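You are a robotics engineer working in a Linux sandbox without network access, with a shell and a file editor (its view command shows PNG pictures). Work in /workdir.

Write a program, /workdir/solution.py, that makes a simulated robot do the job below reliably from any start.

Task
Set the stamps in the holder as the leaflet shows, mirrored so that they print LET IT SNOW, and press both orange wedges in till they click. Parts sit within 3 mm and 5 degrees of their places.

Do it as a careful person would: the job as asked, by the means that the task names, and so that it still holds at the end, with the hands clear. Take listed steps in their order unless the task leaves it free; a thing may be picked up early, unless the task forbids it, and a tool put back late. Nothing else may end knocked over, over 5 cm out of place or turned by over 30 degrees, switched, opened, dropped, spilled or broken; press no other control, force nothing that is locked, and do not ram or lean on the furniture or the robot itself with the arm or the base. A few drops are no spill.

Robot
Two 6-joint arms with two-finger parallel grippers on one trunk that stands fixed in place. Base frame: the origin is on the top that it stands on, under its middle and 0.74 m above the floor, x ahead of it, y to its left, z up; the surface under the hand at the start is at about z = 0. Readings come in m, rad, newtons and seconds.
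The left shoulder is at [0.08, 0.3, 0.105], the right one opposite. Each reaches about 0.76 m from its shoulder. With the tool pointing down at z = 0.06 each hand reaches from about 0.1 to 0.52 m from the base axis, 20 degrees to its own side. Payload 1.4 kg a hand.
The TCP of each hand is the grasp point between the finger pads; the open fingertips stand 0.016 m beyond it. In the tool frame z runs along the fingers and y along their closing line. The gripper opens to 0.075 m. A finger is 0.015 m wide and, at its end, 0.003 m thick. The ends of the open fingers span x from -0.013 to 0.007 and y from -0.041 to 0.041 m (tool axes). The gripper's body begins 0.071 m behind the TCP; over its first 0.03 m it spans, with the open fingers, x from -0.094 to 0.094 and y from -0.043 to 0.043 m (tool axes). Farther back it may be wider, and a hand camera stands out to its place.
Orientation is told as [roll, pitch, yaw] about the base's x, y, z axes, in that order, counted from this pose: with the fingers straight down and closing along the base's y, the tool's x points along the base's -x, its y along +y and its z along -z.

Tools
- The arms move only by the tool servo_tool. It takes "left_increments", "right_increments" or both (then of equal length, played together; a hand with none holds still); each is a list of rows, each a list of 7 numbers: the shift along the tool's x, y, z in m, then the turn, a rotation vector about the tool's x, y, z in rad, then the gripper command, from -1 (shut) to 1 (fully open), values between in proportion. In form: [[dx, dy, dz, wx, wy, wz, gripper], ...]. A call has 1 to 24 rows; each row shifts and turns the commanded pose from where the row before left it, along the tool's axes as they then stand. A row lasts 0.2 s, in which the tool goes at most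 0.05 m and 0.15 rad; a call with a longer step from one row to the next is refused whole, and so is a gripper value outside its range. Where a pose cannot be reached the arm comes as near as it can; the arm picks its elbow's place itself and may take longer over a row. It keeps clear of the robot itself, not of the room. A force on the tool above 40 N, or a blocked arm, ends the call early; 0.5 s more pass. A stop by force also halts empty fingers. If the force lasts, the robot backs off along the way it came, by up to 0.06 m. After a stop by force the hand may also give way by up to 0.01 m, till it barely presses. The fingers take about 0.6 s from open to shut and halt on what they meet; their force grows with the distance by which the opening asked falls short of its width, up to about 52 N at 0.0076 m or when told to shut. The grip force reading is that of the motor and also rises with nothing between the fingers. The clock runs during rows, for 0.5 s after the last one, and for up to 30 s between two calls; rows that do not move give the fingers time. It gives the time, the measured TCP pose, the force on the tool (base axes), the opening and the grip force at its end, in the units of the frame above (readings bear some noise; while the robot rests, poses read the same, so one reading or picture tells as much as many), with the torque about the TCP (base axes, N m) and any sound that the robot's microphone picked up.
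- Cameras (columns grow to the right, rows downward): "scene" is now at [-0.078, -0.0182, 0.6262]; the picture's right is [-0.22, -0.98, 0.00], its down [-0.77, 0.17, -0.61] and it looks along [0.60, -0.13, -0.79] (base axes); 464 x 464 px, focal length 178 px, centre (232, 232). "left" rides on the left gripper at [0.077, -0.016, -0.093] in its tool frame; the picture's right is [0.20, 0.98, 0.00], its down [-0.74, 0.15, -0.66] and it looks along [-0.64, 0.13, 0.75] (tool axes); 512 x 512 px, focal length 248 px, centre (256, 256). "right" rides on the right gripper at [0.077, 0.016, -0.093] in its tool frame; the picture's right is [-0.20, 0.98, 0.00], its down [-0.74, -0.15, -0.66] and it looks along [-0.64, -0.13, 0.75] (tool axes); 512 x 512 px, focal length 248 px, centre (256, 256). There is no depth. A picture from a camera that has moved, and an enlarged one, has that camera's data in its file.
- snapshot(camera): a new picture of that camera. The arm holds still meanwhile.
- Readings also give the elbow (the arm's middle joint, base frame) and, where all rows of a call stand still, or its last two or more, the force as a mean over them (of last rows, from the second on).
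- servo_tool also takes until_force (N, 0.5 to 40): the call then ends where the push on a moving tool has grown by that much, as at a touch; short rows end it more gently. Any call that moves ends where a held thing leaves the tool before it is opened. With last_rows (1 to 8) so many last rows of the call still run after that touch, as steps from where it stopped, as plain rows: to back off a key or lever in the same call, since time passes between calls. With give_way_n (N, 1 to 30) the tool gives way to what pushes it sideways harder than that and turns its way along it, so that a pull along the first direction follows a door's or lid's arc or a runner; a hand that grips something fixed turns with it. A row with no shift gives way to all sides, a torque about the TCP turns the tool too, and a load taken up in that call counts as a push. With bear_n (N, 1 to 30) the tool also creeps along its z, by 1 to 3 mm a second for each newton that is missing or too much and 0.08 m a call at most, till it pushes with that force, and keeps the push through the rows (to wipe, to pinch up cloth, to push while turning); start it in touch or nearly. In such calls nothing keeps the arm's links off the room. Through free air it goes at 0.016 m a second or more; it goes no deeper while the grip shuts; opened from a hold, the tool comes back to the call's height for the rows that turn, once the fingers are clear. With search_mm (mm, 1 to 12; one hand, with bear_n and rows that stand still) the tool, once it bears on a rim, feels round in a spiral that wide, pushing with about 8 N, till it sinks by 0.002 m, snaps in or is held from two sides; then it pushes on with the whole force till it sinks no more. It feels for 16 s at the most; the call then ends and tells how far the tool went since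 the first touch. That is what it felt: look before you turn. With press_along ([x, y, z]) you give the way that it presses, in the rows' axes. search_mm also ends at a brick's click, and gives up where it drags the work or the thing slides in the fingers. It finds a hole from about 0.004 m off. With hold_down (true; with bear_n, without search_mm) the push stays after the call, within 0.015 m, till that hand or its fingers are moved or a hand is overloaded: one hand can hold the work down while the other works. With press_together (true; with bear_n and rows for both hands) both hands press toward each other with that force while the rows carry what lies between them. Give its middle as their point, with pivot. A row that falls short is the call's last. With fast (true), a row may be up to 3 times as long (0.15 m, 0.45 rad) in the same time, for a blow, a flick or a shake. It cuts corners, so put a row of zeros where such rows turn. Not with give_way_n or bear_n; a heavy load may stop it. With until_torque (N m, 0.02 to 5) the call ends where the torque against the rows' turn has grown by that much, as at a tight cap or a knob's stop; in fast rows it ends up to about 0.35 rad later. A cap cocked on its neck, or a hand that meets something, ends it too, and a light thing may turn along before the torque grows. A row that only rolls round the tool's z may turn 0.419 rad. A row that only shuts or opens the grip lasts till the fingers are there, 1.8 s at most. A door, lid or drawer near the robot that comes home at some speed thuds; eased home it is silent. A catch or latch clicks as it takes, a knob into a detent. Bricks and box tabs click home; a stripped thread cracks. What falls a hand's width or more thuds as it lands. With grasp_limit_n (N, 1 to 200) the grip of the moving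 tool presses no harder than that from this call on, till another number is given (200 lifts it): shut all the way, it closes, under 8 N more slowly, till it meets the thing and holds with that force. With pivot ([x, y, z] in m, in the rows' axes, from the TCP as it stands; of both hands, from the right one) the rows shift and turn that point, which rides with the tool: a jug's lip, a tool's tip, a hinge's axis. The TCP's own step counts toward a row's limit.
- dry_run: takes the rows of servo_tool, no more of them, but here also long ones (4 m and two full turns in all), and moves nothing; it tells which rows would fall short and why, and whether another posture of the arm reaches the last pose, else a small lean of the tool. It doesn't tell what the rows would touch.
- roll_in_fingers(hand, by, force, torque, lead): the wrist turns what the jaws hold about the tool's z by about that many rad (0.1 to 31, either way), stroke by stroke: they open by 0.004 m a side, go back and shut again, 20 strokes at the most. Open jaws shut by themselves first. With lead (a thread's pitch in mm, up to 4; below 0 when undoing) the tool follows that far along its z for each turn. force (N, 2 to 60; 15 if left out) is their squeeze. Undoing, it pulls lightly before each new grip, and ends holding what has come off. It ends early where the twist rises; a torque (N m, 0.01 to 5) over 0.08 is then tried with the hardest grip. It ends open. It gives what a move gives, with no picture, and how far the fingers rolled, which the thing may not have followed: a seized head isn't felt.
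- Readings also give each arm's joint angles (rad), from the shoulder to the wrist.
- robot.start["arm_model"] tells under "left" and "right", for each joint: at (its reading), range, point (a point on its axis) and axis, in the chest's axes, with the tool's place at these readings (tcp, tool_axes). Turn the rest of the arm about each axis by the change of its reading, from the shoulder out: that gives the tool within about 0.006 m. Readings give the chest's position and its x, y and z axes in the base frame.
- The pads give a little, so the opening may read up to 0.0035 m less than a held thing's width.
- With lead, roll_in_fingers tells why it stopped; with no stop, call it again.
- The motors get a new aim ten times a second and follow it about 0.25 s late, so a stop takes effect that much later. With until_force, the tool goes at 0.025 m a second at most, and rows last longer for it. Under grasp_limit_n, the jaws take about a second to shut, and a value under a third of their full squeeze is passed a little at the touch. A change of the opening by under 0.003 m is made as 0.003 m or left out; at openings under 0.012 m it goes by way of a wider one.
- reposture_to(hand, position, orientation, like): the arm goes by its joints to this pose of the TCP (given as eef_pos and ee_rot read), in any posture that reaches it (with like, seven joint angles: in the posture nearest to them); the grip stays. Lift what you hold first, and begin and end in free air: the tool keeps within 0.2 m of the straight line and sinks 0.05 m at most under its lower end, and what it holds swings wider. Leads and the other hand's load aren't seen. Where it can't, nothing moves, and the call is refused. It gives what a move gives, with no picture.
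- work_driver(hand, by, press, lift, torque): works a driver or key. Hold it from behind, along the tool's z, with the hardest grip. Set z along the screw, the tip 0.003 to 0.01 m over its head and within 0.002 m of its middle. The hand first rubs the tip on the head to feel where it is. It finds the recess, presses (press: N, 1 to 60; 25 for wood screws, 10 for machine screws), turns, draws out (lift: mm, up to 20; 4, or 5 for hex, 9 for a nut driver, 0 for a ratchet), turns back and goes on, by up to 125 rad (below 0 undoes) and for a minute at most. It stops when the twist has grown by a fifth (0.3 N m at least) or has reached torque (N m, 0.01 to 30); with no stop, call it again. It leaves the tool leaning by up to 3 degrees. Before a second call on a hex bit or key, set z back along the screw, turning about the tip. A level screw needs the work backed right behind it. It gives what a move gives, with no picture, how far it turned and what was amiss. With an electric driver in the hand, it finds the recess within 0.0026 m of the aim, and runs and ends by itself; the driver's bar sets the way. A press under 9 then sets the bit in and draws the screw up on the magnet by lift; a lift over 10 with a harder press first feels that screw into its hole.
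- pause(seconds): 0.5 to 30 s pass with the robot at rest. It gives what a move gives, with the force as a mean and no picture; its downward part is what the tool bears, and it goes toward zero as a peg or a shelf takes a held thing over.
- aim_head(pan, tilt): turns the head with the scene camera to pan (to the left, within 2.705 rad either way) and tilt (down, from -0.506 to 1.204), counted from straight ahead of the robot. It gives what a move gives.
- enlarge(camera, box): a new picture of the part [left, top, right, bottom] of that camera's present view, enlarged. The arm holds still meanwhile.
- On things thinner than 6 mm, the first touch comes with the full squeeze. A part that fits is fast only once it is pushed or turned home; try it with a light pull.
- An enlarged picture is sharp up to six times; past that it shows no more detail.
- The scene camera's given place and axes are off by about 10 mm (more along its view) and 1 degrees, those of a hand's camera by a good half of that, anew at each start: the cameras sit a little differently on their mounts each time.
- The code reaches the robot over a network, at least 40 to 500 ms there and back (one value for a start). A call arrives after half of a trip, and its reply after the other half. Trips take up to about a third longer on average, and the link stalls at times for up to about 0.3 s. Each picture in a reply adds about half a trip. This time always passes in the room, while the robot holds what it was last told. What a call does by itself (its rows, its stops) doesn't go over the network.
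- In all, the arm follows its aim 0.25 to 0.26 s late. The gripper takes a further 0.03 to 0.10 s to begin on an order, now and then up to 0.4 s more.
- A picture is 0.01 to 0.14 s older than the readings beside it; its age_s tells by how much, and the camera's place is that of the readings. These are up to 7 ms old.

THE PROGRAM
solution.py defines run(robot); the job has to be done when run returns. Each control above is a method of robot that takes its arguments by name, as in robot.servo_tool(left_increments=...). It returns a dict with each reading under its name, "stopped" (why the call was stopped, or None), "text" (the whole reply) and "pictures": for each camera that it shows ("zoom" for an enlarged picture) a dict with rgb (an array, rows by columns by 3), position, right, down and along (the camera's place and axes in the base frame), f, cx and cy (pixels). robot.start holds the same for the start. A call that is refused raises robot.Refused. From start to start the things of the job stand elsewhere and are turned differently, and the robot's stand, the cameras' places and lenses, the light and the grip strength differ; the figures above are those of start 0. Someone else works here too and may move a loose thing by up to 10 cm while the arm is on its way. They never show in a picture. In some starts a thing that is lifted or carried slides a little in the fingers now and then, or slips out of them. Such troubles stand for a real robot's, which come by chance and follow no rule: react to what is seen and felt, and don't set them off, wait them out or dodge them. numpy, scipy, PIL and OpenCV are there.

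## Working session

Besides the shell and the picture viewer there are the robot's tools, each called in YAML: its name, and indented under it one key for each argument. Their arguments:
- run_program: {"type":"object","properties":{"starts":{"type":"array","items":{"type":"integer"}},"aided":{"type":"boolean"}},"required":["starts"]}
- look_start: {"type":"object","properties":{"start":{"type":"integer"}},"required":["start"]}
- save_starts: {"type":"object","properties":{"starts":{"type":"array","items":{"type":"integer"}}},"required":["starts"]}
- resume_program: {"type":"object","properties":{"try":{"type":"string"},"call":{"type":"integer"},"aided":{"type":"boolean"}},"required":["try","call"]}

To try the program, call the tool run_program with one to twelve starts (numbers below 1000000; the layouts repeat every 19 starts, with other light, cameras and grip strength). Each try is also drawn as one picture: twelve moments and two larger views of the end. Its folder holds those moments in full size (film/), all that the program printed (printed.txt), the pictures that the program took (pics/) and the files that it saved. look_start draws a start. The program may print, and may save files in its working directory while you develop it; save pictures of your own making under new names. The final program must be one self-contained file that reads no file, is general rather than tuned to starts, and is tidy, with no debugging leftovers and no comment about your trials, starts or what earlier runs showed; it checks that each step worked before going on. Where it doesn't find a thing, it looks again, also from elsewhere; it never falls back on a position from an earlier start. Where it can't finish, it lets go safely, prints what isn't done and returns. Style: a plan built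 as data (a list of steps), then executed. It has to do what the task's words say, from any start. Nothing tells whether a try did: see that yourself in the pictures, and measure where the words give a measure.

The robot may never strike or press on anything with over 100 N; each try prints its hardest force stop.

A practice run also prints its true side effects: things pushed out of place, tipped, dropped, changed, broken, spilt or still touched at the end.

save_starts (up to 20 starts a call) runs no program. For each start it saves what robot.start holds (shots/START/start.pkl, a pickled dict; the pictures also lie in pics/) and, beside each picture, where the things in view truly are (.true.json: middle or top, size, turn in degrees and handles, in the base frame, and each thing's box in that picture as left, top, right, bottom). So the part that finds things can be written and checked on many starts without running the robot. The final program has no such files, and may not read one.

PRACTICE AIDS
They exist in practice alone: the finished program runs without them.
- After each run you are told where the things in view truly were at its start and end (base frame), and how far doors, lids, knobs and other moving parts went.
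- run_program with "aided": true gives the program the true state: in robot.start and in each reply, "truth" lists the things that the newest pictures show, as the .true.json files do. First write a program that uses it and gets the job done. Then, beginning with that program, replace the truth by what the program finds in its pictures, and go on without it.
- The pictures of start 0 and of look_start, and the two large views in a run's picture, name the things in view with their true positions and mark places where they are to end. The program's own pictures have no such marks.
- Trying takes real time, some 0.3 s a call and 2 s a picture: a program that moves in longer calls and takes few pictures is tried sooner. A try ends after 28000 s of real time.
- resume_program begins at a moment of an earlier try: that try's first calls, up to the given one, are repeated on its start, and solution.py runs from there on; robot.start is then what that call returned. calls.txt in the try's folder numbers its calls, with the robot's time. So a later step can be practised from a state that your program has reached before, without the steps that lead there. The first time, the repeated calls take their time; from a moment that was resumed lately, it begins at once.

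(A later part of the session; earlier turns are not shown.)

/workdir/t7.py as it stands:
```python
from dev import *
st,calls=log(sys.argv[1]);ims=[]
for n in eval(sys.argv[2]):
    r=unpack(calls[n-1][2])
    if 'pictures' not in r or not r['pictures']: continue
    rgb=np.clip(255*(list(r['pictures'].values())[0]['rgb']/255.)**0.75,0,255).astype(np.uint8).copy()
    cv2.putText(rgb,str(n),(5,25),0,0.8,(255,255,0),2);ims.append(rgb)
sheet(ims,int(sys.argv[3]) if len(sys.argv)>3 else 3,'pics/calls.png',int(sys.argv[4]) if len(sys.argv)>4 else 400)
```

```bash
cd /workdir; sed -n '/== set wedge/,$p' runs/012_start3/notes.txt | grep -v '  off \|part?\|  is \|moved' | sed 's/stopped in row.*got//' | cut -c1-170 | sed -n 30,90p; grep errors runs/012_start*/notes.txt; python3 t7.py 012_start3 "list(range(288,302))+[313,329,342]" 4 330
```

```text
[267]   play right 1 t 420.400 [187.19 -35.52  32.06] F [-0.4, -1.9, 0.0] w 0.034  
[268]   play right 4 t 421.900 [187.85 -34.09  63.66] F [-0.2, 1.2, -1.1] w 0.034  
[268] PICK wedge left 1.248 [206.25 -26.5   39.35] tilt -5.000
[269]   play right 24 t 427.900 [  -9.2  -598.43  224.02] F [0.5, 2.1, -2.7] w 0.034  
[270]   play right 6 t 429.800 [-113.23 -542.12  245.5 ] F [1.5, 1.6, -2.1] w 0.034  
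[271]   play left 24 t 435.300 [398.42 318.96 141.02] F [-0.6, 0.3, 0.7] w 0.034  
[272]   play left 16 t 439.100 [205.52 -23.5   80.52] F [-0.3, 1.2, 0.4] w 0.034  
[274]   play left 3 t 440.700 [196.14 -34.38  61.14] F [0.7, -0.3, 0.7] w 0.034  
[275]   play left 8 t 442.900 [196.75 -34.63  35.24] F [-0.4, 0.8, 1.6] w 0.034  
[276]   play left 1 t 444.000 [196.55 -34.33  35.24] F [0.3, -0.8, 2.8] w 0.023  
[277]   play left 5 t 445.600 [195.22 -33.07  73.21] F [1.7, 0.3, -2.1] w 0.023  
[278]   grasp 1.122 [-3.1  -0.26 18.1 ] [-1.99 -0.   16.5 ] [-0.01 -0.6  -0.01]
[279]   play left 10 t 448.500 [327.89   7.09  83.15] F [-1.6, 3.5, -0.6] w 0.023  
[280]   holder 0.988 [-0.68  1.14 -3.07 -0.03  0.02 -0.12]
[281]   grasp 0.771 [-2.91 -0.32 17.78] [-3.1  -0.26 18.1 ] [-0.02 -0.16 -0.02]
[282]   play left 2 t 450.000 [326.91   9.54  73.89] F [0.8, -2.2, 1.5] w 0.023  
[283]   play left 6 t 451.900 [326.44   7.92  57.76] F [-0.8, 0.1, 1.1] w 0.023  
[284]   holder 0.982 [-1.28  0.31 -3.06 -0.12 -0.01 -0.22]
[284]   aim [-1.99  0.44  1.77  0.08  0.17 -0.05]
[285]   play left 2 t 453.100 [326.64   7.82  56.96] F [0.3, 1.3, 0.3] w 0.023  
[286]   holder 0.986 [-1.28  0.51 -3.3  -0.04 -0.02 -0.22]
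[286]   aim [-1.79  0.2   1.09  0.12  0.19 -0.05]
[287]   play left 2 t 454.400 [327.83   7.94  55.94] F [-0.1, 0.8, 1.1] w 0.023  
[288]   holder 0.987 [-0.33  0.96 -3.32 -0.1  -0.02 -0.11]
[288]   aim [-1.4  -0.23  0.16  0.06  0.19 -0.04]
[289]   play left 2 t 455.700 [328.03   8.14  53.85] F [1.9, -0.9, 0.0] w 0.023  
[290]   holder 0.989 [-0.37  1.04 -2.8  -0.08 -0.05 -0.15]
[290]   aim [-1.16 -0.08 -2.49  0.05  0.05 -0.05]
[291]   play left 2 t 456.900 [328.82   7.36  54.93] F [0.4, -0.5, -0.2] w 0.023  
[292]   play left 8 t 459.100 [328.82   8.16  47.03] F [0.0, -0.6, 1.1] w 0.023  
[292]   IN False [-0.33 -0.12  3.7  -0.12 -0.07  0.08]
[293]   play left 2 t 460.200 [328.82   8.55  46.33] F [0.6, -1.2, 1.2] w 0.023  
[294]   play left 6 t 461.800 [328.62   7.94  44.65] F [-0.3, -0.3, -0.4] w 0.022 "]
[294]   floor [-0.44 -0.32  1.33 -0.1  -0.41 -0.06]
[295]   play left 1 t 462.900 [328.72   8.45  44.35] F [-0.4, 1.4, 0.5] w 0.034  
[296]   play left 4 t 464.300 [329.19   8.39  73.99] F [-0.7, 0.3, -2.0] w 0.034  
[297]   holder 0.986 [-0.36  0.86 -2.28 -0.17 -0.   -0.12]
[298]   seated wedge 1.000 0.053
[298] ===== press the wedge of row 1 home
[298] PRESS left 0.018 0
[299]   play left 16 t 468.600 [323.18   3.45  79.58] F [1.2, -2.9, 0.4] w 0.000  
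[300]   holder 0.603 [ 0.83  1.29 -1.51 -0.09  0.11  0.  ]
[301]   play left 3 t 470.000 [323.87   4.93  64.97] F [1.3, -2.0, 0.5] w 0.000  
[302]   play left 9 t 472.400 [321.31   4.29  57.43] F [-0.1, -0.4, 1.8] w 0.000 "]
[303]   play left 3 t 473.600 [321.12   4.19  57.13] F [2.3, -2.2, 5.5] w 0.000  
[303]   depth 2.000 [2.3, -2.2, 5.5] 0
[304]   play left 3 t 474.800 [321.31   4.19  56.53] F [1.5, -1.2, 8.0] w 0.000  
[304]   depth 4.500 [1.5, -1.2, 8.0] 0
[305]   play left 3 t 476.100 [320.82   4.09  56.03] F [1.5, -2.3, 12.3] w 0.000  
[305]   depth 7.000 [1.5, -2.3, 12.3] 0
[306]   play left 3 t 477.300 [320.91   4.79  55.44] F [0.8, -0.3, 17.0] w 0.000  
[306]   depth 9.500 [0.8, -0.3, 17.0] 0
[307]   play left 3 t 478.500 [320.81   5.09  54.93] F [1.1, 0.3, 20.9] w 0.000  
[307]   depth 12.000 [1.1, 0.3, 20.9] 0
[308]   play left 3 t 479.700 [320.61   5.09  54.52] F [-0.2, 1.1, 22.9] w 0.000  
[308]   depth 14.500 [-0.2, 1.1, 22.9] 0
[309]   play left 3 t 480.900 [320.32   5.28  53.63] F [-1.2, 1.8, 25.6] w 0.000  
[309]   depth 17.000 [-1.2, 1.8, 25.6] 0
[310]   play left 3 t 482.100 [318.94   5.75  51.55] F [-1.0, 1.3, 26.6] w 0.000  
[310]   depth 19.500 [-1.0, 1.3, 26.6] 0
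[311]   play left 6 t 484.000 [321.18   4.33  85.75] F [0.1, 0.2, -2.0] w 0.000  
runs/012_start3/notes.txt:[19] errors [-1.02 -0.97  0.66 -0.35  1.7  -1.86  0.09  0.02  0.52  0.57  5.11 -4.98 -1.97  0.86  0.2  -0.09] [310.62 -81.12  27.  ]
runs/012_start3/notes.txt:[35] errors [ 0.28  0.52 -1.18  1.31 -1.42  2.32  0.04  0.04  0.57  0.47 -2.16 -7.41  0.5   0.76  0.31  0.58] [307.15 -69.28  27.  ]
runs/012_start8/notes.txt:[18] errors [ -0.82   0.45  -0.88  -0.96  -1.72  -0.02   0.01   0.01   0.58   0.48 -10.91   4.58  -6.24   0.43  -0.02   0.17] [ 262.97 -168.41   27.  ]
runs/012_start8/notes.txt:[32] errors [ 0.79  0.91 -0.28 -0.08 -1.24  1.28 -0.01  0.07  0.56  0.57 -0.43 -1.33 -6.42  0.15  0.03  0.17] [ 263.04 -166.79   27.  ]
```

View /workdir/pics/calls.png

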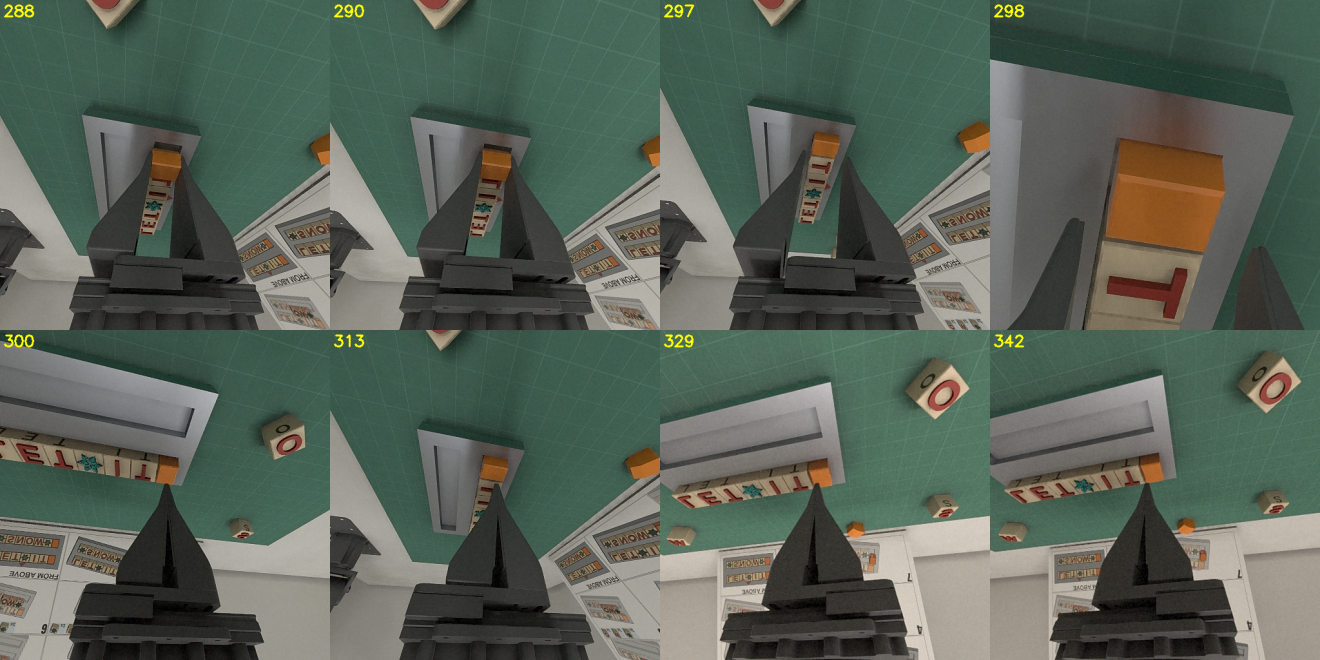

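```bash
cd /workdir; ls; wc -l src/*.py; cat src/a_core.py
```

```text
an1.pkl
an1.py
an2.py
an3.py
an4.py
an5.py
an6.py
an7.py
base.py
dev.py
devhead.py
ef.py
kin.py
mk.py
mont.py
old_fingertips.txt
pics
runs
shots
solution.py
src
start0
t1.py
t2.py
t3.py
t4.py
t5.py
t6.py
t7.py
t8.py
t9.py
x_cap.py
x_probe.py
x_row.py
x_short.py
  300 src/a_core.py
  389 src/b_vision.py
  259 src/c_plan.py
  386 src/d_work.py
  294 src/e_task.py
 1628 total
"""Set the stamps for LET IT SNOW in their holder and lock both rows with the wedges.

The arms are first calibrated by looking at the holder.  Every part is then found and read,
turned or handed over by way of a free spot where one grip cannot do it, and set under the
hand camera.  Poses are 4 x 4 matrices in metres.  The holder's frame lies in the middle of
its top, with x toward the red arrow and y to the left; a part that is set has the same axes.
"""
import contextlib
import re

import cv2
import numpy as np
from scipy.ndimage import gaussian_filter1d
from scipy.spatial import ConvexHull, cKDTree
from scipy.spatial.transform import Rotation

MM, DEG = 1e-3, np.pi / 180
X, Y, Z = range(3)

# The leaflet's rows, back one first, each from the right end; * is a snowflake.
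ROWS = ("LET*IT", "*SNOW*")
WEDGE = "wedge"

BOARD_HALF, BOARD_TOP = (170 * MM, 340 * MM), 8 * MM
HOLDER_HALF, HOLDER_TOP = (48 * MM, 95 * MM), 27 * MM
SLOT_X, SLOT_HALF, SLOT_DEPTH = (22.8 * MM, -22.8 * MM), (12.4 * MM, 81.35 * MM), 10 * MM
STAMP_SIDE, RELIEF = 24 * MM, 2.5 * MM
LEAFLET_SLOPE, LEAFLET_TOP, SHIRT_TOP = 2.0, 0.27, 0.11


class Trouble(Exception):
    """A step could not be done."""


# ---------------------------------------------------------------------------- geometry

def turn(axis, angle):
    angle = np.asarray(angle, float)
    i, j = (axis + 1) % 3, (axis + 2) % 3
    pose = np.zeros(angle.shape + (4, 4)) + np.eye(4)
    pose[..., i, i] = pose[..., j, j] = np.cos(angle)
    pose[..., j, i], pose[..., i, j] = np.sin(angle), -np.sin(angle)
    return pose


def shift(x, y=None, z=None):
    by = np.asarray(x, float) if y is None else vectors(x, y, z)
    pose = np.zeros(by.shape[:-1] + (4, 4)) + np.eye(4)
    pose[..., :3, 3] = by
    return pose


def vectors(*parts):
    return np.stack(np.broadcast_arrays(*parts), -1).astype(float)


def twist(step):
    """The pose for a shift and a rotation vector."""
    step = np.asarray(step, float)
    pose = shift(step[..., :3])
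    rotation = Rotation.from_rotvec(step[..., 3:].reshape(-1, 3)).as_matrix()
    pose[..., :3, :3] = rotation.reshape(step.shape[:-1] + (3, 3))
    return pose


def step_between(a, b):
    """The shift and rotation vector, in a's axes, that lead from pose a to pose b."""
    pose = np.linalg.inv(a) @ b
    rotation = Rotation.from_matrix(pose[..., :3, :3].reshape(-1, 3, 3)).as_rotvec()
    return np.concatenate([pose[..., :3, 3], rotation.reshape(pose.shape[:-2] + (3,))], -1)


def apart(a, b):
    """Distance and angle between poses."""
    step = step_between(a, b)
    return norm(step[..., :3]), norm(step[..., 3:])


def carry(pose, points):
    return points @ np.swapaxes(pose[..., :3, :3], -1, -2) + pose[..., None, :3, 3]


def at(pose):
    return pose[..., :3, 3]


def moved_to(pose, point):
    return shift(point - at(pose)) @ pose


def norm(v):
    return np.linalg.norm(v, axis=-1)


def unit(v):
    return v / np.maximum(norm(v), 1e-12)[..., None]


def grid(*axes):
    return vectors(*np.meshgrid(*axes, indexing="ij")).reshape(-1, len(axes))


def rectangle(half_x, half_y, z=0.0):
    return vectors(np.array([1, 1, -1, -1]) * half_x, np.array([-1, 1, 1, -1]) * half_y, z)


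def cloud(point, radius):
    """Six points that stand round a point."""
    return point + radius * np.vstack([np.eye(3), -np.eye(3)])


def polyline(corners, spacing):
    """Evenly spaced points along a line through the corners."""
    corners = np.asarray(corners, float)
    run = np.r_[0, np.cumsum(norm(np.diff(corners, axis=0)))]
    where = np.linspace(0, run[-1], int(run[-1] / spacing) + 2)
    return vectors(*(np.interp(where, run, column) for column in corners.T))


def disc(radius):
    return cv2.getStructuringElement(cv2.MORPH_ELLIPSE, (2 * int(radius) + 1,) * 2)


DOWN = turn(Y, np.pi)
FACES = np.array([np.eye(4), turn(X, np.pi / 2), turn(X, -np.pi / 2),
                  turn(Y, np.pi / 2), turn(Y, -np.pi / 2), turn(X, np.pi)]).round()
CUBE_TURNS = (FACES[:, None] @ turn(Z, np.arange(4) * np.pi / 2)).round().reshape(24, 4, 4)
HALF_TURNS = CUBE_TURNS[[0, 2]]


def nearest(poses, other):
    """Of some poses, the one that is turned most like another."""
    return poses[np.argmax((poses[:, :3, :3] * other[:3, :3]).sum((1, 2)))]


def level(pose):
    """The pose with the axis that is most nearly upright set upright."""
    up = pose[:3, np.argmax(abs(pose[Z, :3]))]
    axis = np.cross(up * np.sign(up[Z]), [0, 0, 1])
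    lean = unit(axis) * np.arcsin(min(norm(axis), 1))
    return moved_to(twist(np.r_[0, 0, 0, lean]) @ pose, at(pose))


# ---------------------------------------------------------------------------- the arms

def reported_camera(picture):
    pose = shift(picture["position"])
    axes = np.array([picture[axis] for axis in ("right", "down", "along")]).T
    pose[:3, :3] = Rotation.from_matrix(axes).as_matrix()
    return pose


def reported_tool(readings, side):
    roll, pitch, yaw = readings[side + "_ee_rot"]
    return shift(readings[side + "_eef_pos"]) @ turn(Z, yaw) @ turn(Y, pitch) @ turn(X, roll) @ DOWN


class Arm:
    """Kinematics of one arm, with the errors that set its true pose apart from its readings."""

    SHOULDER, LINKS, BEND = (0.02, 0.105), np.array([0.264, 0.2522, 0.074]), 0.2402
    TIP = shift(0.0436, 0, 0.1664)
    # Errors: six joint offsets, four joints' sag per N m of load, the camera's seat on its mount.
    USUAL = np.r_[[0] * 6, np.array([0, 0, 0.58, 0.58]) * DEG, [0] * 6]
    SPREAD = np.r_[[1.6 * DEG] * 6, np.array([0.08, 0.12, 0.12, 0.12]) * DEG, [6 * MM] * 3, [0.5 * DEG] * 3]

    def __init__(self, side, start):
        model = start["arm_model"][side]
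        self.side = side
        self.base = np.array(model["point"][0][:2])
        self.outward = np.sign(self.base[Y])
        self.limits = np.delete(model["range"], 2, 0).T
        self.mount = np.linalg.inv(reported_tool(start, side)) @ reported_camera(start["pictures"][side])
        self.errors = self.USUAL.copy()
        self.home = np.array([self.outward * 125 * DEG, 0.0, 1.35, 1.4, np.pi / 2, 0])

    def chain(self, joints):
        """The radii of shoulder, elbow, forearm's end and wrist, and the wrist's two frames."""
        swing, lift, bend, pitch, roll, spin = np.moveaxis(joints, -1, 0)
        lean = vectors(0, lift, lift + bend - self.BEND, lift + bend + pitch)
        radii = self.SHOULDER[0] + np.cumsum(np.r_[0, self.LINKS] * np.sin(lean), -1)
        height = self.SHOULDER[1] + np.cos(lean[..., 1:]) @ self.LINKS
        wrist = (shift(*self.base, 0) @ turn(Z, swing) @ shift(radii[..., 3], 0, height)
                 @ turn(Y, lean[..., 3] - np.pi))
        return radii, wrist, wrist @ turn(X, np.pi / 2 - roll) @ DOWN @ turn(Z, spin) @ self.TIP

    def forward(self, joints):
        return self.chain(joints)[2]

    def inverse(self, tool):
        """Joint angles for tool poses; not a number where the arm is too short."""
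        flange = tool @ np.linalg.inv(DOWN @ self.TIP)
        x, y = np.moveaxis(at(flange)[..., :2] - self.base, -1, 0)
        swing = np.arctan2(y, x)
        hand = turn(Z, -swing) @ flange
        lean = np.pi + np.arctan2(hand[..., 0, 2], hand[..., 2, 2])
        upper, fore, last = self.LINKS
        out = np.hypot(x, y) - self.SHOULDER[0] - last * np.sin(lean)
        up = at(flange)[..., Z] - self.SHOULDER[1] - last * np.cos(lean)
        with np.errstate(invalid="ignore"):
            bend = np.arccos((out ** 2 + up ** 2 - upper ** 2 - fore ** 2) / (2 * upper * fore))
        lift = np.arctan2(out, up) - np.arctan2(fore * np.sin(bend), upper + fore * np.cos(bend))
        bend = bend + self.BEND
        return vectors(swing, lift, bend, lean - lift - bend, np.arccos(np.clip(-hand[..., 1, 2], -1, 1)),
                       -np.arctan2(hand[..., 1, 0], hand[..., 1, 1]))

    def misreading(self, joints, errors):
        """How far the joints truly stand from their readings."""
        radii, wrist, tool = self.chain(joints)
        hand = at(tool) - 0.11 * tool[..., :3, Z]
        along = vectors(np.cos(joints[..., 0]), np.sin(joints[..., 0]))
        weights = [(12, radii[..., :2].mean(-1)), (10, radii[..., 1:3].mean(-1)), (4, radii[..., 3]),
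                   (9, ((hand[..., :2] - self.base) * along).sum(-1))]
        loads = [sum(weight * (radius - radii[..., i]) for weight, radius in weights[i:]) for i in range(3)]
        loads.append((np.cross(hand - at(wrist), [0, 0, 9]) * wrist[..., :3, X]).sum(-1))
        sag = errors[..., 6:10] * vectors(*loads)
        return errors[..., :6] + vectors(0, *np.moveaxis(sag, -1, 0), 0)

    def tool(self, joints, errors=None):
        return self.forward(joints + self.misreading(joints, self.errors if errors is None else errors))

    def eye(self, errors=None):
        """The camera's pose in the tool's frame."""
        return self.mount @ twist((self.errors if errors is None else errors)[..., 10:])

    def joints_for(self, tool):
        """The readings at which the tool truly has this pose."""
        true = self.inverse(tool)
        return true - self.misreading(true - self.errors[:6], self.errors)

    def slack(self, joints):
        """How far the joints stay inside their ranges; negative where they do not."""
        room = np.minimum(joints - self.limits[0], self.limits[1] - joints).min(-1)
        return np.nan_to_num(np.minimum(room, joints[..., 2] - self.BEND - 0.3), nan=-1.0)

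    def shape(self, opening):
        """Points on the hand in the tool's frame: those of the fingertips, and all the others."""
        tips, bulk = [], []
        for z, back, thick in FINGER:
            xs = np.linspace(back, 7.5, int((7.5 - back) / (5 if z > -10 else 12)) + 2)
            ys = np.outer([-1, 1], opening / MM / 2 + np.array([0, thick])).ravel()
            (tips if z > -10 else bulk).append(grid(xs, ys, [z]) * MM)
        bulk.append(grid(np.linspace(-97, 10, 8), np.linspace(-50, 50, 7), [-58]) * MM)
        bulk.append(grid([-97, -45, 10], [-50, 0, 50], [-80, -105]) * MM)
        bulk.append(grid([-85, -44, 0], [-40, 0, 40], [-140, -190]) * MM)
        bulk.append(carry(self.mount, grid([-20, 0, 20], [-20, 0, 20], [-28, 2]) * MM))
        return np.vstack(tips), np.vstack(bulk)


# A finger's sections in mm: z, the x of its back edge, its thickness.
FINGER = ((16, -11, 3), (12, -13, 4), (8, -15, 5), (4, -17, 6.5), (-4, -23, 9), (-12, -29, 12),
          (-20, -36, 16), (-29, -46, 25), (-38, -56, 28), (-45, -70, 28), (-52, -96, 28))


class Calibration:
    """A Kalman filter over both arms' errors and the holder's place on the board."""

    def __init__(self, arms, holder):
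        self.arms = arms
        place = [holder[X, 3], holder[Y, 3], np.arctan2(holder[Y, X], holder[X, X])]
        self.state = np.r_[Arm.USUAL, Arm.USUAL, place]
        self.cover = np.diag(np.r_[Arm.SPREAD, Arm.SPREAD, 15 * MM, 15 * MM, 1.2 * DEG] ** 2)

    def holder(self, state=None):
        x, y, yaw = np.moveaxis((self.state if state is None else state)[..., -3:], -1, 0)
        return shift(x, y, HOLDER_TOP) @ turn(Z, yaw)

    def errors(self, arm, state):
        first = self.arms.index(arm) * len(Arm.USUAL)
        return state[..., first:first + len(Arm.USUAL)]

    def update(self, misfit):
        """Take in a sighting, given as its misfit in standard deviations; refuse an unlikely one."""
        state = self.state
        for _ in range(3):
            values = misfit(state + np.vstack([0 * state, 1e-6 * np.eye(len(state))]))
            slope = (values[1:] - values[0]).T / 1e-6
            surprise = values[0] + slope @ (self.state - state)
            trust = np.linalg.inv(slope @ self.cover @ slope.T + np.eye(len(surprise)))
            gain = self.cover @ slope.T @ trust
            state = self.state - gain @ surprise
        dbg("update", surprise @ trust @ surprise, surprise)
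        if surprise @ trust @ surprise > 50:
            return False
        self.state, self.cover = state, self.cover - gain @ slope @ self.cover
        for arm in self.arms:
            arm.errors = self.errors(arm, state)
        return True

    def saw_holder(self, arm, joints, holder_in_camera):
        def misfit(state):
            errors = self.errors(arm, state)
            seen = arm.tool(joints, errors) @ arm.eye(errors) @ holder_in_camera
            return step_between(self.holder(state), seen) / np.repeat([0.9 * MM, 0.25 * DEG], 3)
        return self.update(misfit)

    def loosen_holder(self, distance, angle):
        self.cover[-3:, -3:] += np.diag([distance, distance, angle]) ** 2
```

```bash
cd /workdir; cat src/b_vision.py
```

```text
# ---------------------------------------------------------------------------- shapes of the kit

class Solid:
    """A convex part, given by rectangular sections (half x, half y, z) in mm."""

    SPACING = 1.5 * MM

    def __init__(self, sections, rests, relief=0.0):
        self.corners = np.vstack([rectangle(*section) for section in sections]) * MM
        self.rests, self.top = rests, self.corners[:, Z].max()
        hull = ConvexHull(self.corners)
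        samples = []
        for i, others in enumerate(hull.neighbors):
            for j in others[others > i]:
                normals = hull.equations[[i, j], :3]
                if normals[0] @ normals[1] < 0.999:
                    a, b = self.corners[np.intersect1d(hull.simplices[i], hull.simplices[j])]
                    for point in polyline([a, b], self.SPACING)[1:-1]:
                        samples.append([point, unit(b - a), *normals])
        self.points, self.along, *self.normals = np.moveaxis(np.array(samples), 1, 0)
        top = self.corners[-4:] * [0.9, 0.9, 1] + [0, 0, relief]
        self.envelope = np.vstack([self.corners, top])

    def edges(self, view, pose):
        """The outline, and the creases within it, as the view shows them."""
        sight = carry(np.linalg.inv(pose), at(view.place)[None]) - self.points
        first, second = ((normal * unit(sight)).sum(1) for normal in self.normals)
        outline, crease = first * second < 0, np.minimum(first, second) > 0.15
        outward = np.where((first > second)[:, None], self.normals[1], self.normals[0])
        return [(self.points[outline], self.along[outline], outward[outline], view.warmth, False),
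                (self.points[crease], self.along[crease], outward[crease], view.light, True)]

    def rest_height(self, pose):
        """How high the middle stands over the lowest corner."""
        return -(pose[..., Z, :3] @ self.envelope.T).min(-1)


class Rim:
    """The outer edge of the holder's top."""

    SPACING = 3 * MM

    def __init__(self):
        corners = rectangle(*HOLDER_HALF)
        sides = [(polyline([a, b], self.SPACING)[1:-1], unit(b - a))
                 for a, b in zip(corners, np.roll(corners, -1, 0))]
        self.points = np.vstack([points for points, _ in sides])
        self.along = np.vstack([0 * points + along for points, along in sides])

    def edges(self, view, pose):
        open_to_view = view.sample(view.hidden, carry(pose, self.points)) < 0.1
        along = self.along[open_to_view]
        return [(self.points[open_to_view], along, np.cross(along, [0, 0, 1]), view.metal, False)]


def spun(poses, count, span=2 * np.pi):
    return (turn(Z, np.arange(count) * span / count)[:, None] @ np.array(poses)).reshape(-1, 4, 4)


STAMP_SOLID = Solid(
    [(10.5, 10.5, -12), (12, 12, -10.5), (12, 12, 10.9), (10.9, 10.9, 12)],
    np.vstack([spun(FACES[:1], 9, np.pi / 2),
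               spun([turn(X, 22 * DEG), turn(X, 25 * DEG) @ turn(Z, 45 * DEG), turn(X, 42 * DEG)], 24)]),
    RELIEF)
WEDGE_SOLID = Solid(
    [(10.65, 5.25, -11.7), (12, 9.15, -3.7), (12, 9.15, 10.6), (10.9, 8.05, 11.7)],
    np.vstack([spun(FACES[[1, 3]], 30), spun(FACES[[0, 5]], 15, np.pi)]))
RIM = Rim()

# The raised faces as seen from above, in mm to the right and toward the back: half width and pen strokes.
ROUND = vectors(np.cos(np.arange(25) * np.pi / 12), np.sin(np.arange(25) * np.pi / 12))
GLYPHS = {
    "L": (6.5, [[(4.7, 9), (4.7, -7.3), (-7, -7.3)]]),
    "E": (6.7, [[(-7, 7.3), (4.9, 7.3), (4.9, -7.3), (-7, -7.3)], [(4.9, 0.2), (-4.5, 0.2)]]),
    "T": (7.7, [[(-8, 7.3), (8, 7.3)], [(0, 7.3), (0, -9)]]),
    "I": (2.0, [[(0, 9), (0, -9)]]),
    "N": (7.4, [[(-5.8, 9), (-5.8, -9), (5.8, 9), (5.8, -9)]]),
    "W": (10.4, [[(-8.8, 9), (-4.6, -9), (0, 9), (4.6, -9), (8.8, 9)]]),
    "O": (9.0, [ROUND * (6.7, 7.5)]),
    "S": (8.0, [[(-4.9, 5.6), (-4.1, 6.8), (-2.2, 7.6), (0.2, 7.7), (3, 7.2), (4.8, 5.6), (5, 3.6), (3.6, 1.7),
                 (0.2, 0.5), (-3.4, -0.5), (-5.4, -2.3), (-5.6, -4.4), (-4.2, -6.6), (-1.4, -7.5),
                 (1.8, -7.4), (4.5, -6.3), (5.4, -4.9)]]),
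    "*": (11.0, [[tip, -tip] for tip in 8.4 * ROUND[0:12:4]] + [4.4 * ROUND]),
}
NAMES = list(GLYPHS)
REVERSIBLE = ("I", "N", "O", "*", WEDGE)
GLYPH_CELL = 0.5 * MM


def glyph_picture(half_width, strokes):
    """A glyph over the stamp's x (rows) and y (columns)."""
    cells = (np.arange(44) - 21.5) * GLYPH_CELL / MM
    back, left = grid(cells, cells).T
    pen = (1.83, 1.48)
    line = np.vstack([polyline(stroke, 0.2) for stroke in strokes])
    distance = cKDTree(line / pen).query(vectors(-left, back) / pen)[0]
    inside = np.minimum.reduce([(1 - distance) * 1.65, half_width - abs(left), 8.9 - abs(back)])
    return np.clip(0.5 + inside / 0.7, 0, 1).reshape(44, 44).astype(np.float32)


GLYPH_PICTURES = {name: glyph_picture(*glyph) for name, glyph in GLYPHS.items()}


# ---------------------------------------------------------------------------- pictures

def white_balance(pictures):
    """Gains that give the board its known green."""
    pixels = np.vstack([cv2.blur(picture["rgb"], (3, 3)).reshape(-1, 3) for picture in pictures]) + 1.0
    red, green, blue = np.log(pixels).T
    board = (green - red > 0.3) & (green - blue > 0.1) & (red - blue > -0.7) & (pixels[:, 1] > 35)
    if board.sum() < 300:
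        return None
    return np.float32([np.exp(np.median((green - red)[board]) - 0.54), 1,
                       np.exp(np.median((green - blue)[board]) - 0.15)])


class View:
    """A picture, its camera's pose and what its colours tell."""

    def __init__(self, picture, place, gains):
        self.place, self.focal = place, picture["f"]
        self.centre = np.array([picture["cx"], picture["cy"]], float)
        self.size = np.array(picture["rgb"].shape[1::-1])
        rgb = cv2.GaussianBlur(picture["rgb"] * gains, (0, 0), 0.7)
        red, green, blue = cv2.split(np.log(rgb + 8))
        self.light = np.log(rgb.mean(2) + 8)
        self.green = (green - red > 0.2) & (green - blue > 0.05) & (red - blue > -0.6)
        self.teal = (red - blue < -0.5) & (green - blue < 0.08)
        self.dark = (rgb.max(2) < 50) & (green - red < 0.15)
        self.warm = (red - blue > 0.11) & (rgb[..., 0] - rgb[..., 2] > 9) & (green - red < 0.12)
        self.orange = (green - blue > 0.26) & (red - green > 0.27)
        self.wood = self.warm & (red - green < 0.22)
        self.red_ink = np.clip((red - green - 0.25) / 0.3, 0, 1) * (green - blue < 0.3)
        self.teal_ink = np.clip((blue - red - 0.05) / 0.4, 0, 1)
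        self.parts = self.fill_parts()
        inner = cv2.erode(self.parts, disc(2)) > 0
        self.warmth = np.where(inner, 1, np.clip(red - blue, -0.25, 0.22) / 0.22).astype(np.float32)
        self.metal = np.sqrt(rgb[..., 0] / 25)
        self.hidden = np.float32(cv2.dilate(cv2.morphologyEx(np.uint8(self.dark) | self.parts, cv2.MORPH_OPEN,
                                                             disc(2)), disc(2)))

    def fill_parts(self):
        """Wood, red and orange, together with the labels and snowflakes that they enclose."""
        warm = np.uint8(self.warm)
        near = cv2.morphologyEx(warm, cv2.MORPH_CLOSE, disc(2))
        flakes = np.uint8(self.teal) & cv2.morphologyEx(warm, cv2.MORPH_CLOSE, disc(2 + self.focal / 80))
        outlines = cv2.findContours(near | flakes, cv2.RETR_EXTERNAL, cv2.CHAIN_APPROX_SIMPLE)[0]
        filled = cv2.drawContours(0 * warm, outlines, -1, 1, cv2.FILLED)
        return cv2.morphologyEx(filled & np.uint8(~self.green | (near | flakes > 0)), cv2.MORPH_OPEN, disc(1))

    def pixels(self, points):
        local = (points - at(self.place)) @ self.place[:3, :3]
        return self.centre + self.focal * local[..., :2] / np.maximum(local[..., 2:], 1e-4)

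    def scale(self, point):
        """Pixels per metre at a point."""
        return self.focal / np.maximum((point - at(self.place)) @ self.place[:3, Z], 0.02)

    def point_at(self, pixels, height):
        """Where the rays through these pixels reach a height."""
        ray = vectors(*np.moveaxis((pixels - self.centre) / self.focal, -1, 0), 1) @ self.place[:3, :3].T
        return at(self.place) + ray * ((height - self.place[Z, 3]) / np.minimum(ray[..., Z:], -1e-3))

    def within(self, pixels, margin=0):
        return ((pixels > margin) & (pixels < self.size - margin)).all(-1)

    @staticmethod
    def read(image, pixels):
        if not pixels.size:
            return np.zeros(pixels.shape[:-1], np.float32)
        where = np.float32(np.clip(pixels, -9, 9999) - 0.5).reshape(len(pixels), -1, 2)
        return cv2.remap(np.float32(image), where, None, cv2.INTER_LINEAR).reshape(pixels.shape[:-1])

    def sample(self, image, points):
        return self.read(image, self.pixels(points))

    def flatten(self, image, frame, shape, cell):
        """The image as it lies on a frame's plane, with x down the rows and y along them."""
        xs, ys = ((np.arange(n) - (n - 1) / 2) * cell for n in shape)
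        return self.sample(image, carry(frame, grid(xs, ys, [0])).reshape(*shape, 3))

    def cover(self, points):
        """A mask of the outline round some points."""
        outline = cv2.convexHull(np.int32(np.clip(self.pixels(points), -9999, 9999)))
        return cv2.fillConvexPoly(np.zeros(self.size[::-1], np.uint8), outline, 1)

    def trace(self, pose, points, along, outward, image, either_way, reach):
        """Find edges near a shape's points: the pixel, the normal there and whether each is distinct."""
        here = self.pixels(carry(pose, points))
        tangent = unit(self.pixels(carry(pose, points + 1e-4 * along)) - here)
        normal = tangent[:, ::-1] * [1, -1]
        normal *= np.sign(((self.pixels(carry(pose, points + 1e-4 * outward)) - here) * normal).sum(1))[:, None]
        blur = max(0.7, reach / 8)
        steps = np.arange(-reach - 3 * blur, reach + 3 * blur, blur / 2)
        across = here[:, None] + steps[:, None] * normal[:, None]
        profile = sum(self.read(image, across + k * tangent[:, None]) for k in (-1, 0, 1)) / 3
        fall = -5 * gaussian_filter1d(profile, 2, axis=1, order=1)
        fall = 2 * abs(fall) if either_way else fall
        peak = (fall >= np.roll(fall, 1, 1)) & (fall > np.roll(fall, -1, 1)) & (abs(steps) < reach)
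        best = (np.minimum(fall, 1) * peak * (1 - 0.4 * abs(steps) / reach)).argmax(1).clip(1, len(steps) - 2)
        rows = np.arange(len(best))
        before, top, after = (fall[rows, best + k] for k in (-1, 0, 1))
        offset = steps[best] + blur / 4 * np.clip((before - after) / np.minimum(before - 2 * top + after, -1e-6), -1, 1)
        found = here + offset[:, None] * normal
        return found, normal, peak[rows, best] & (top > 0.15) & self.within(found, 4)

    def fit(self, shape, start, spread, reaches, axes=None):
        """Draw a shape onto the edges in the picture.

        spread: how far it may shift along and turn about the axes.  reaches: how far each round
        looks for the edges.  Returns the pose and, for each kind of edge, the share that fits.
        """
        frame = moved_to(np.eye(4) if axes is None else axes, at(start))
        own, scale, change = np.linalg.inv(frame) @ start, self.scale(at(start)), np.eye(4)
        prior = np.diag(np.asarray(spread, float) ** -2)
        for reach in reaches:
            pose = frame @ change @ own
            groups = shape.edges(self, pose)
            traced = [(group[0], *self.trace(pose, *group, max(reach * scale, 1.8))) for group in groups]
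            points, found, normal, good = (np.concatenate(column) for column in zip(*traced))
            kinds = np.repeat(np.arange(len(groups)), [len(group[0]) for group in groups])
            weight = good * np.where(kinds == 0, 1, 0.5 * (reach < 1.2 * MM)) * shape.SPACING / STAMP_SIDE
            facing = unit(np.c_[normal, -((found - self.centre) * normal).sum(1) / self.focal])
            facing = facing @ self.place[:3, :3].T @ frame[:3, :3]
            eye = carry(np.linalg.inv(frame), at(self.place)[None])
            tolerance = max(reach / 3, 0.35 / scale)
            for _ in range(4):
                now = carry(change @ own, points)
                miss = ((eye - now) * facing).sum(1)
                slope = np.c_[facing, np.cross(now, facing)]
                pull = slope.T * weight / (1 + (miss / tolerance) ** 2) ** 2 / (tolerance / 2) ** 2
                change = twist(np.linalg.solve(pull @ slope + prior,
                                               pull @ miss - prior @ step_between(np.eye(4), change))) @ change
        fits = good * np.exp(-0.5 * (miss / tolerance) ** 2)
        return frame @ change @ own, [fits[kinds == k].sum() / max((kinds == k).sum(), 20) for k in range(len(groups))]

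    def find_holder(self):
        """The holder's pose wherever it stands on the board, with either long side at the back."""
        cell, shape = 4 * MM, (190, 380)
        frame = shift(0.3, 0, HOLDER_TOP)
        grey = np.where(self.green, -1, np.where(self.hidden > 0, 0, 1))
        plan = self.flatten(grey, frame, shape, cell)
        cells = grid(*[(np.arange(67) - 33) * cell] * 2, [0])
        best = (0, None)
        for yaw in turn(Z, np.arange(-90, 90, 4) * DEG):
            beyond = (abs(carry(yaw.T, cells)[:, :2]) - HOLDER_HALF).max(1).reshape(67, 67)
            inside, around = beyond < 0, (beyond > 0) & (beyond < 18 * MM)
            score = cv2.filter2D(plan, -1, inside / inside.sum() - around / around.sum())
            if score.max() > best[0]:
                where = (np.unravel_index(score.argmax(), shape) - (np.array(shape) - 1) / 2) * cell
                best = (score.max(), frame @ shift(*where, 0) @ yaw)
        dbg("find_holder", best[0])
        if best[0] < 0.9:
            return None
        pose, (share,) = self.fit(RIM, best[1], np.repeat([20 * MM, 4 * DEG], 3),
                                  np.array([12, 8, 5, 3, 1.5, 0.8, 0.8]) * MM)
        dbg("rim share", share)
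        return pose if share > 0.6 else None

    def fit_holder(self, guess):
        """The holder's pose if it is near the guess, and the share of its rim that fits."""
        pose, (share,) = self.fit(RIM, guess, np.repeat([3 * MM, 0.4 * DEG], 3), np.array([6, 3, 1.5, 0.8, 0.8]) * MM)
        return pose, share

    def blobs(self, mask):
        """Where patches of the mask lie that are about as large as a part, or a few."""
        _, _, stats, middles = cv2.connectedComponentsWithStats(mask)
        points = self.point_at(middles[1:] + 0.5, 20 * MM)
        share = stats[1:, cv2.CC_STAT_AREA] / (self.scale(points) * STAMP_SIDE) ** 2
        return points[(share > 0.35) & (share < 10)]

    def outline_matches(self, mask, solid, point, rests):
        """For each way of resting, where near the point the solid's outline fits the mask best, and how well."""
        cell, span, half = 1.25 * MM, 36, 22
        sight = unit(point - at(self.place))
        first = unit(np.cross(sight, self.place[:3, Y]))
        frame = shift(point)
        frame[:3, :3] = np.array([first, np.cross(sight, first), sight]).T
        plan = self.flatten(mask, frame, (2 * span + 1,) * 2, cell)
        distance = norm(point - at(self.place))
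        corners = carry(rests, solid.corners) @ frame[:3, :3]
        corners = corners[..., 1::-1] * distance / (distance + corners[..., 2:]) / cell + half
        scores, places = [], []
        for outline in corners:
            inside = np.zeros((2 * half + 1,) * 2, np.uint8)
            cv2.fillConvexPoly(inside, cv2.convexHull(np.int32(outline * 16)), 1, shift=4)
            around = cv2.dilate(inside, disc(2)) - inside
            inside = cv2.erode(inside, None)
            weights = np.float32(inside / inside.sum() * 2 - around / around.sum())
            _, score, _, (column, row) = cv2.minMaxLoc(cv2.matchTemplate(plan, weights, cv2.TM_CCORR))
            scores.append(score)
            places.append([row + half - span, column + half - span, 0])
        return np.array(scores), carry(frame, np.array(places) * cell)

    def find_part(self, mask, point, ground, hints):
        """The part that explains the mask near a point best: its solid, pose and how well it fits."""
        patch = self.cover(point + STAMP_SOLID.corners * 1.3) & mask
        orange = (patch & self.orange).sum() > (patch & self.wood).sum()
        solid = WEDGE_SOLID if orange else STAMP_SOLID
        own = mask & (cv2.dilate(np.uint8(self.orange), disc(2)) if orange else
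                      1 - cv2.morphologyEx(np.uint8(self.orange), cv2.MORPH_OPEN, disc(3)))
        known = [moved_to(part.pose, 0) for part in hints
                 if part.solid is solid and norm(at(part.pose) - point) < 15 * MM]
        rests = np.array(known + list(solid.rests))
        scores, places = self.outline_matches(own, solid, point, rests)
        flat = abs(rests[:, Z, :3]).max(1) > 0.999
        ranked = np.argsort(-scores - 0.04 * flat)
        best = (solid, None, 0)
        for i in dict.fromkeys([*range(len(known)), *ranked[:12 if orange else 4], ranked[flat[ranked]][0]]):
            height = ground(places[i]) + solid.rest_height(rests[i])
            start = moved_to(rests[i], self.point_at(self.pixels(places[i]), height))
            pose, shares = self.fit(solid, start, np.repeat([8 * MM, 15 * DEG], 3), np.array([4, 2.5, 1.5, 1, 1]) * MM)
            upright = apart(pose, level(pose))[1] < 7 * DEG
            if upright:
                pose, shares = self.fit(solid, level(pose), [4 * MM] * 3 + [1 * DEG, 1 * DEG, 9 * DEG], [MM, MM])
                pose = level(pose)
            score = shares[0] + 0.3 * shares[1] - 0.1 * (not upright) + 0.05 * (i < len(known))
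            if score > best[2]:
                best = (solid, pose, score)
        return best

    def inks(self, face, shape):
        """The red and the teal relief on a face, as seen straight on."""
        return [np.minimum.reduce([self.flatten(ink, face @ shift(0, 0, height), shape, GLYPH_CELL)
                                   for height in (0.2 * RELIEF, 0.6 * RELIEF, RELIEF)])
                for ink in (self.red_ink, self.teal_ink)]

    def read_face(self, face):
        """How like each glyph, at each quarter turn, the relief on a face is."""
        red, teal = self.inks(face, (52, 52))
        return np.array([[likeness(np.rot90(teal if name == "*" else red, -quarters), name).max()
                          for name in NAMES] for quarters in range(4)])

    def shows_seated(self, name, pose):
        """Whether the part with this name is seen at this pose, give or take some millimetres along the row."""
        if name != WEDGE:
            ink = self.inks(pose @ shift(0, 0, STAMP_SOLID.top), (52, 58))[name == "*"]
            dbg("  seated", name, likeness(ink, name).max())
            return likeness(ink, name).max() > 0.72
        crown = self.cover(carry(pose, rectangle(8 * MM, 5 * MM, WEDGE_SOLID.top))) > 0
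        around = self.cover(carry(pose, 1.7 * WEDGE_SOLID.corners)) > self.cover(carry(pose, 1.25 * WEDGE_SOLID.corners))
        dbg("  seated wedge", (self.orange & crown).sum() / crown.sum(), (self.orange & around).sum() / crown.sum())
        return (self.orange & crown).sum() > 0.8 * crown.sum() > 4 * (self.orange & around).sum()


def likeness(ink, name):
    """For each place of a glyph within the ink, their overlap from 0 to 1."""
    ink, glyph = np.ascontiguousarray(ink, np.float32), GLYPH_PICTURES[name]
    total = cv2.matchTemplate(ink ** 2, np.ones_like(glyph), cv2.TM_CCORR)
    return 2 * cv2.matchTemplate(ink, glyph, cv2.TM_CCORR) / (total + (glyph ** 2).sum())


class Part:
    """A stamp or wedge: where it lies, and what has been read on each face of its body."""

    def __init__(self, solid, pose):
        self.solid, self.body, self.spin = solid, pose, np.eye(4)
        self.name = WEDGE if solid is WEDGE_SOLID else None
        self.match, self.sight = np.zeros((6, 4, len(NAMES))), np.zeros(6)
        self.looks, self.seat = [], None

    @property
    def pose(self):
        return self.body @ self.spin

    def put(self, pose):
        self.body = pose @ self.spin.T

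    def saw(self, view, pose):
        if self.solid is WEDGE_SOLID:
            self.body = nearest(pose @ HALF_TURNS, self.body)
            return
        body = nearest(pose @ CUBE_TURNS, self.body)
        distance, angle = apart(body, self.body)
        if distance > 12 * MM or angle > 25 * DEG:
            self.sight[:] = self.match[:] = 0
        self.body = body
        faces = body @ FACES @ shift(0, 0, STAMP_SIDE / 2)
        facing = (unit(at(view.place) - at(faces)) * faces[:, :3, Z]).sum(1)
        for i in np.flatnonzero(facing > np.maximum(0.7 * self.sight, 0.3)):
            self.match[i], self.sight[i] = view.read_face(faces[i]), facing[i]
        face, quarters, glyph = np.unravel_index(self.match.argmax(), self.match.shape)
        if self.match.max() > 0.72:
            self.name, self.spin = NAMES[glyph], CUBE_TURNS[4 * face + quarters]
        else:
            hidden = np.argmax(self.match.max((1, 2)) - self.sight + 0.1 * faces[:, Z, Z])
            self.name, self.spin = None, FACES[hidden]
```

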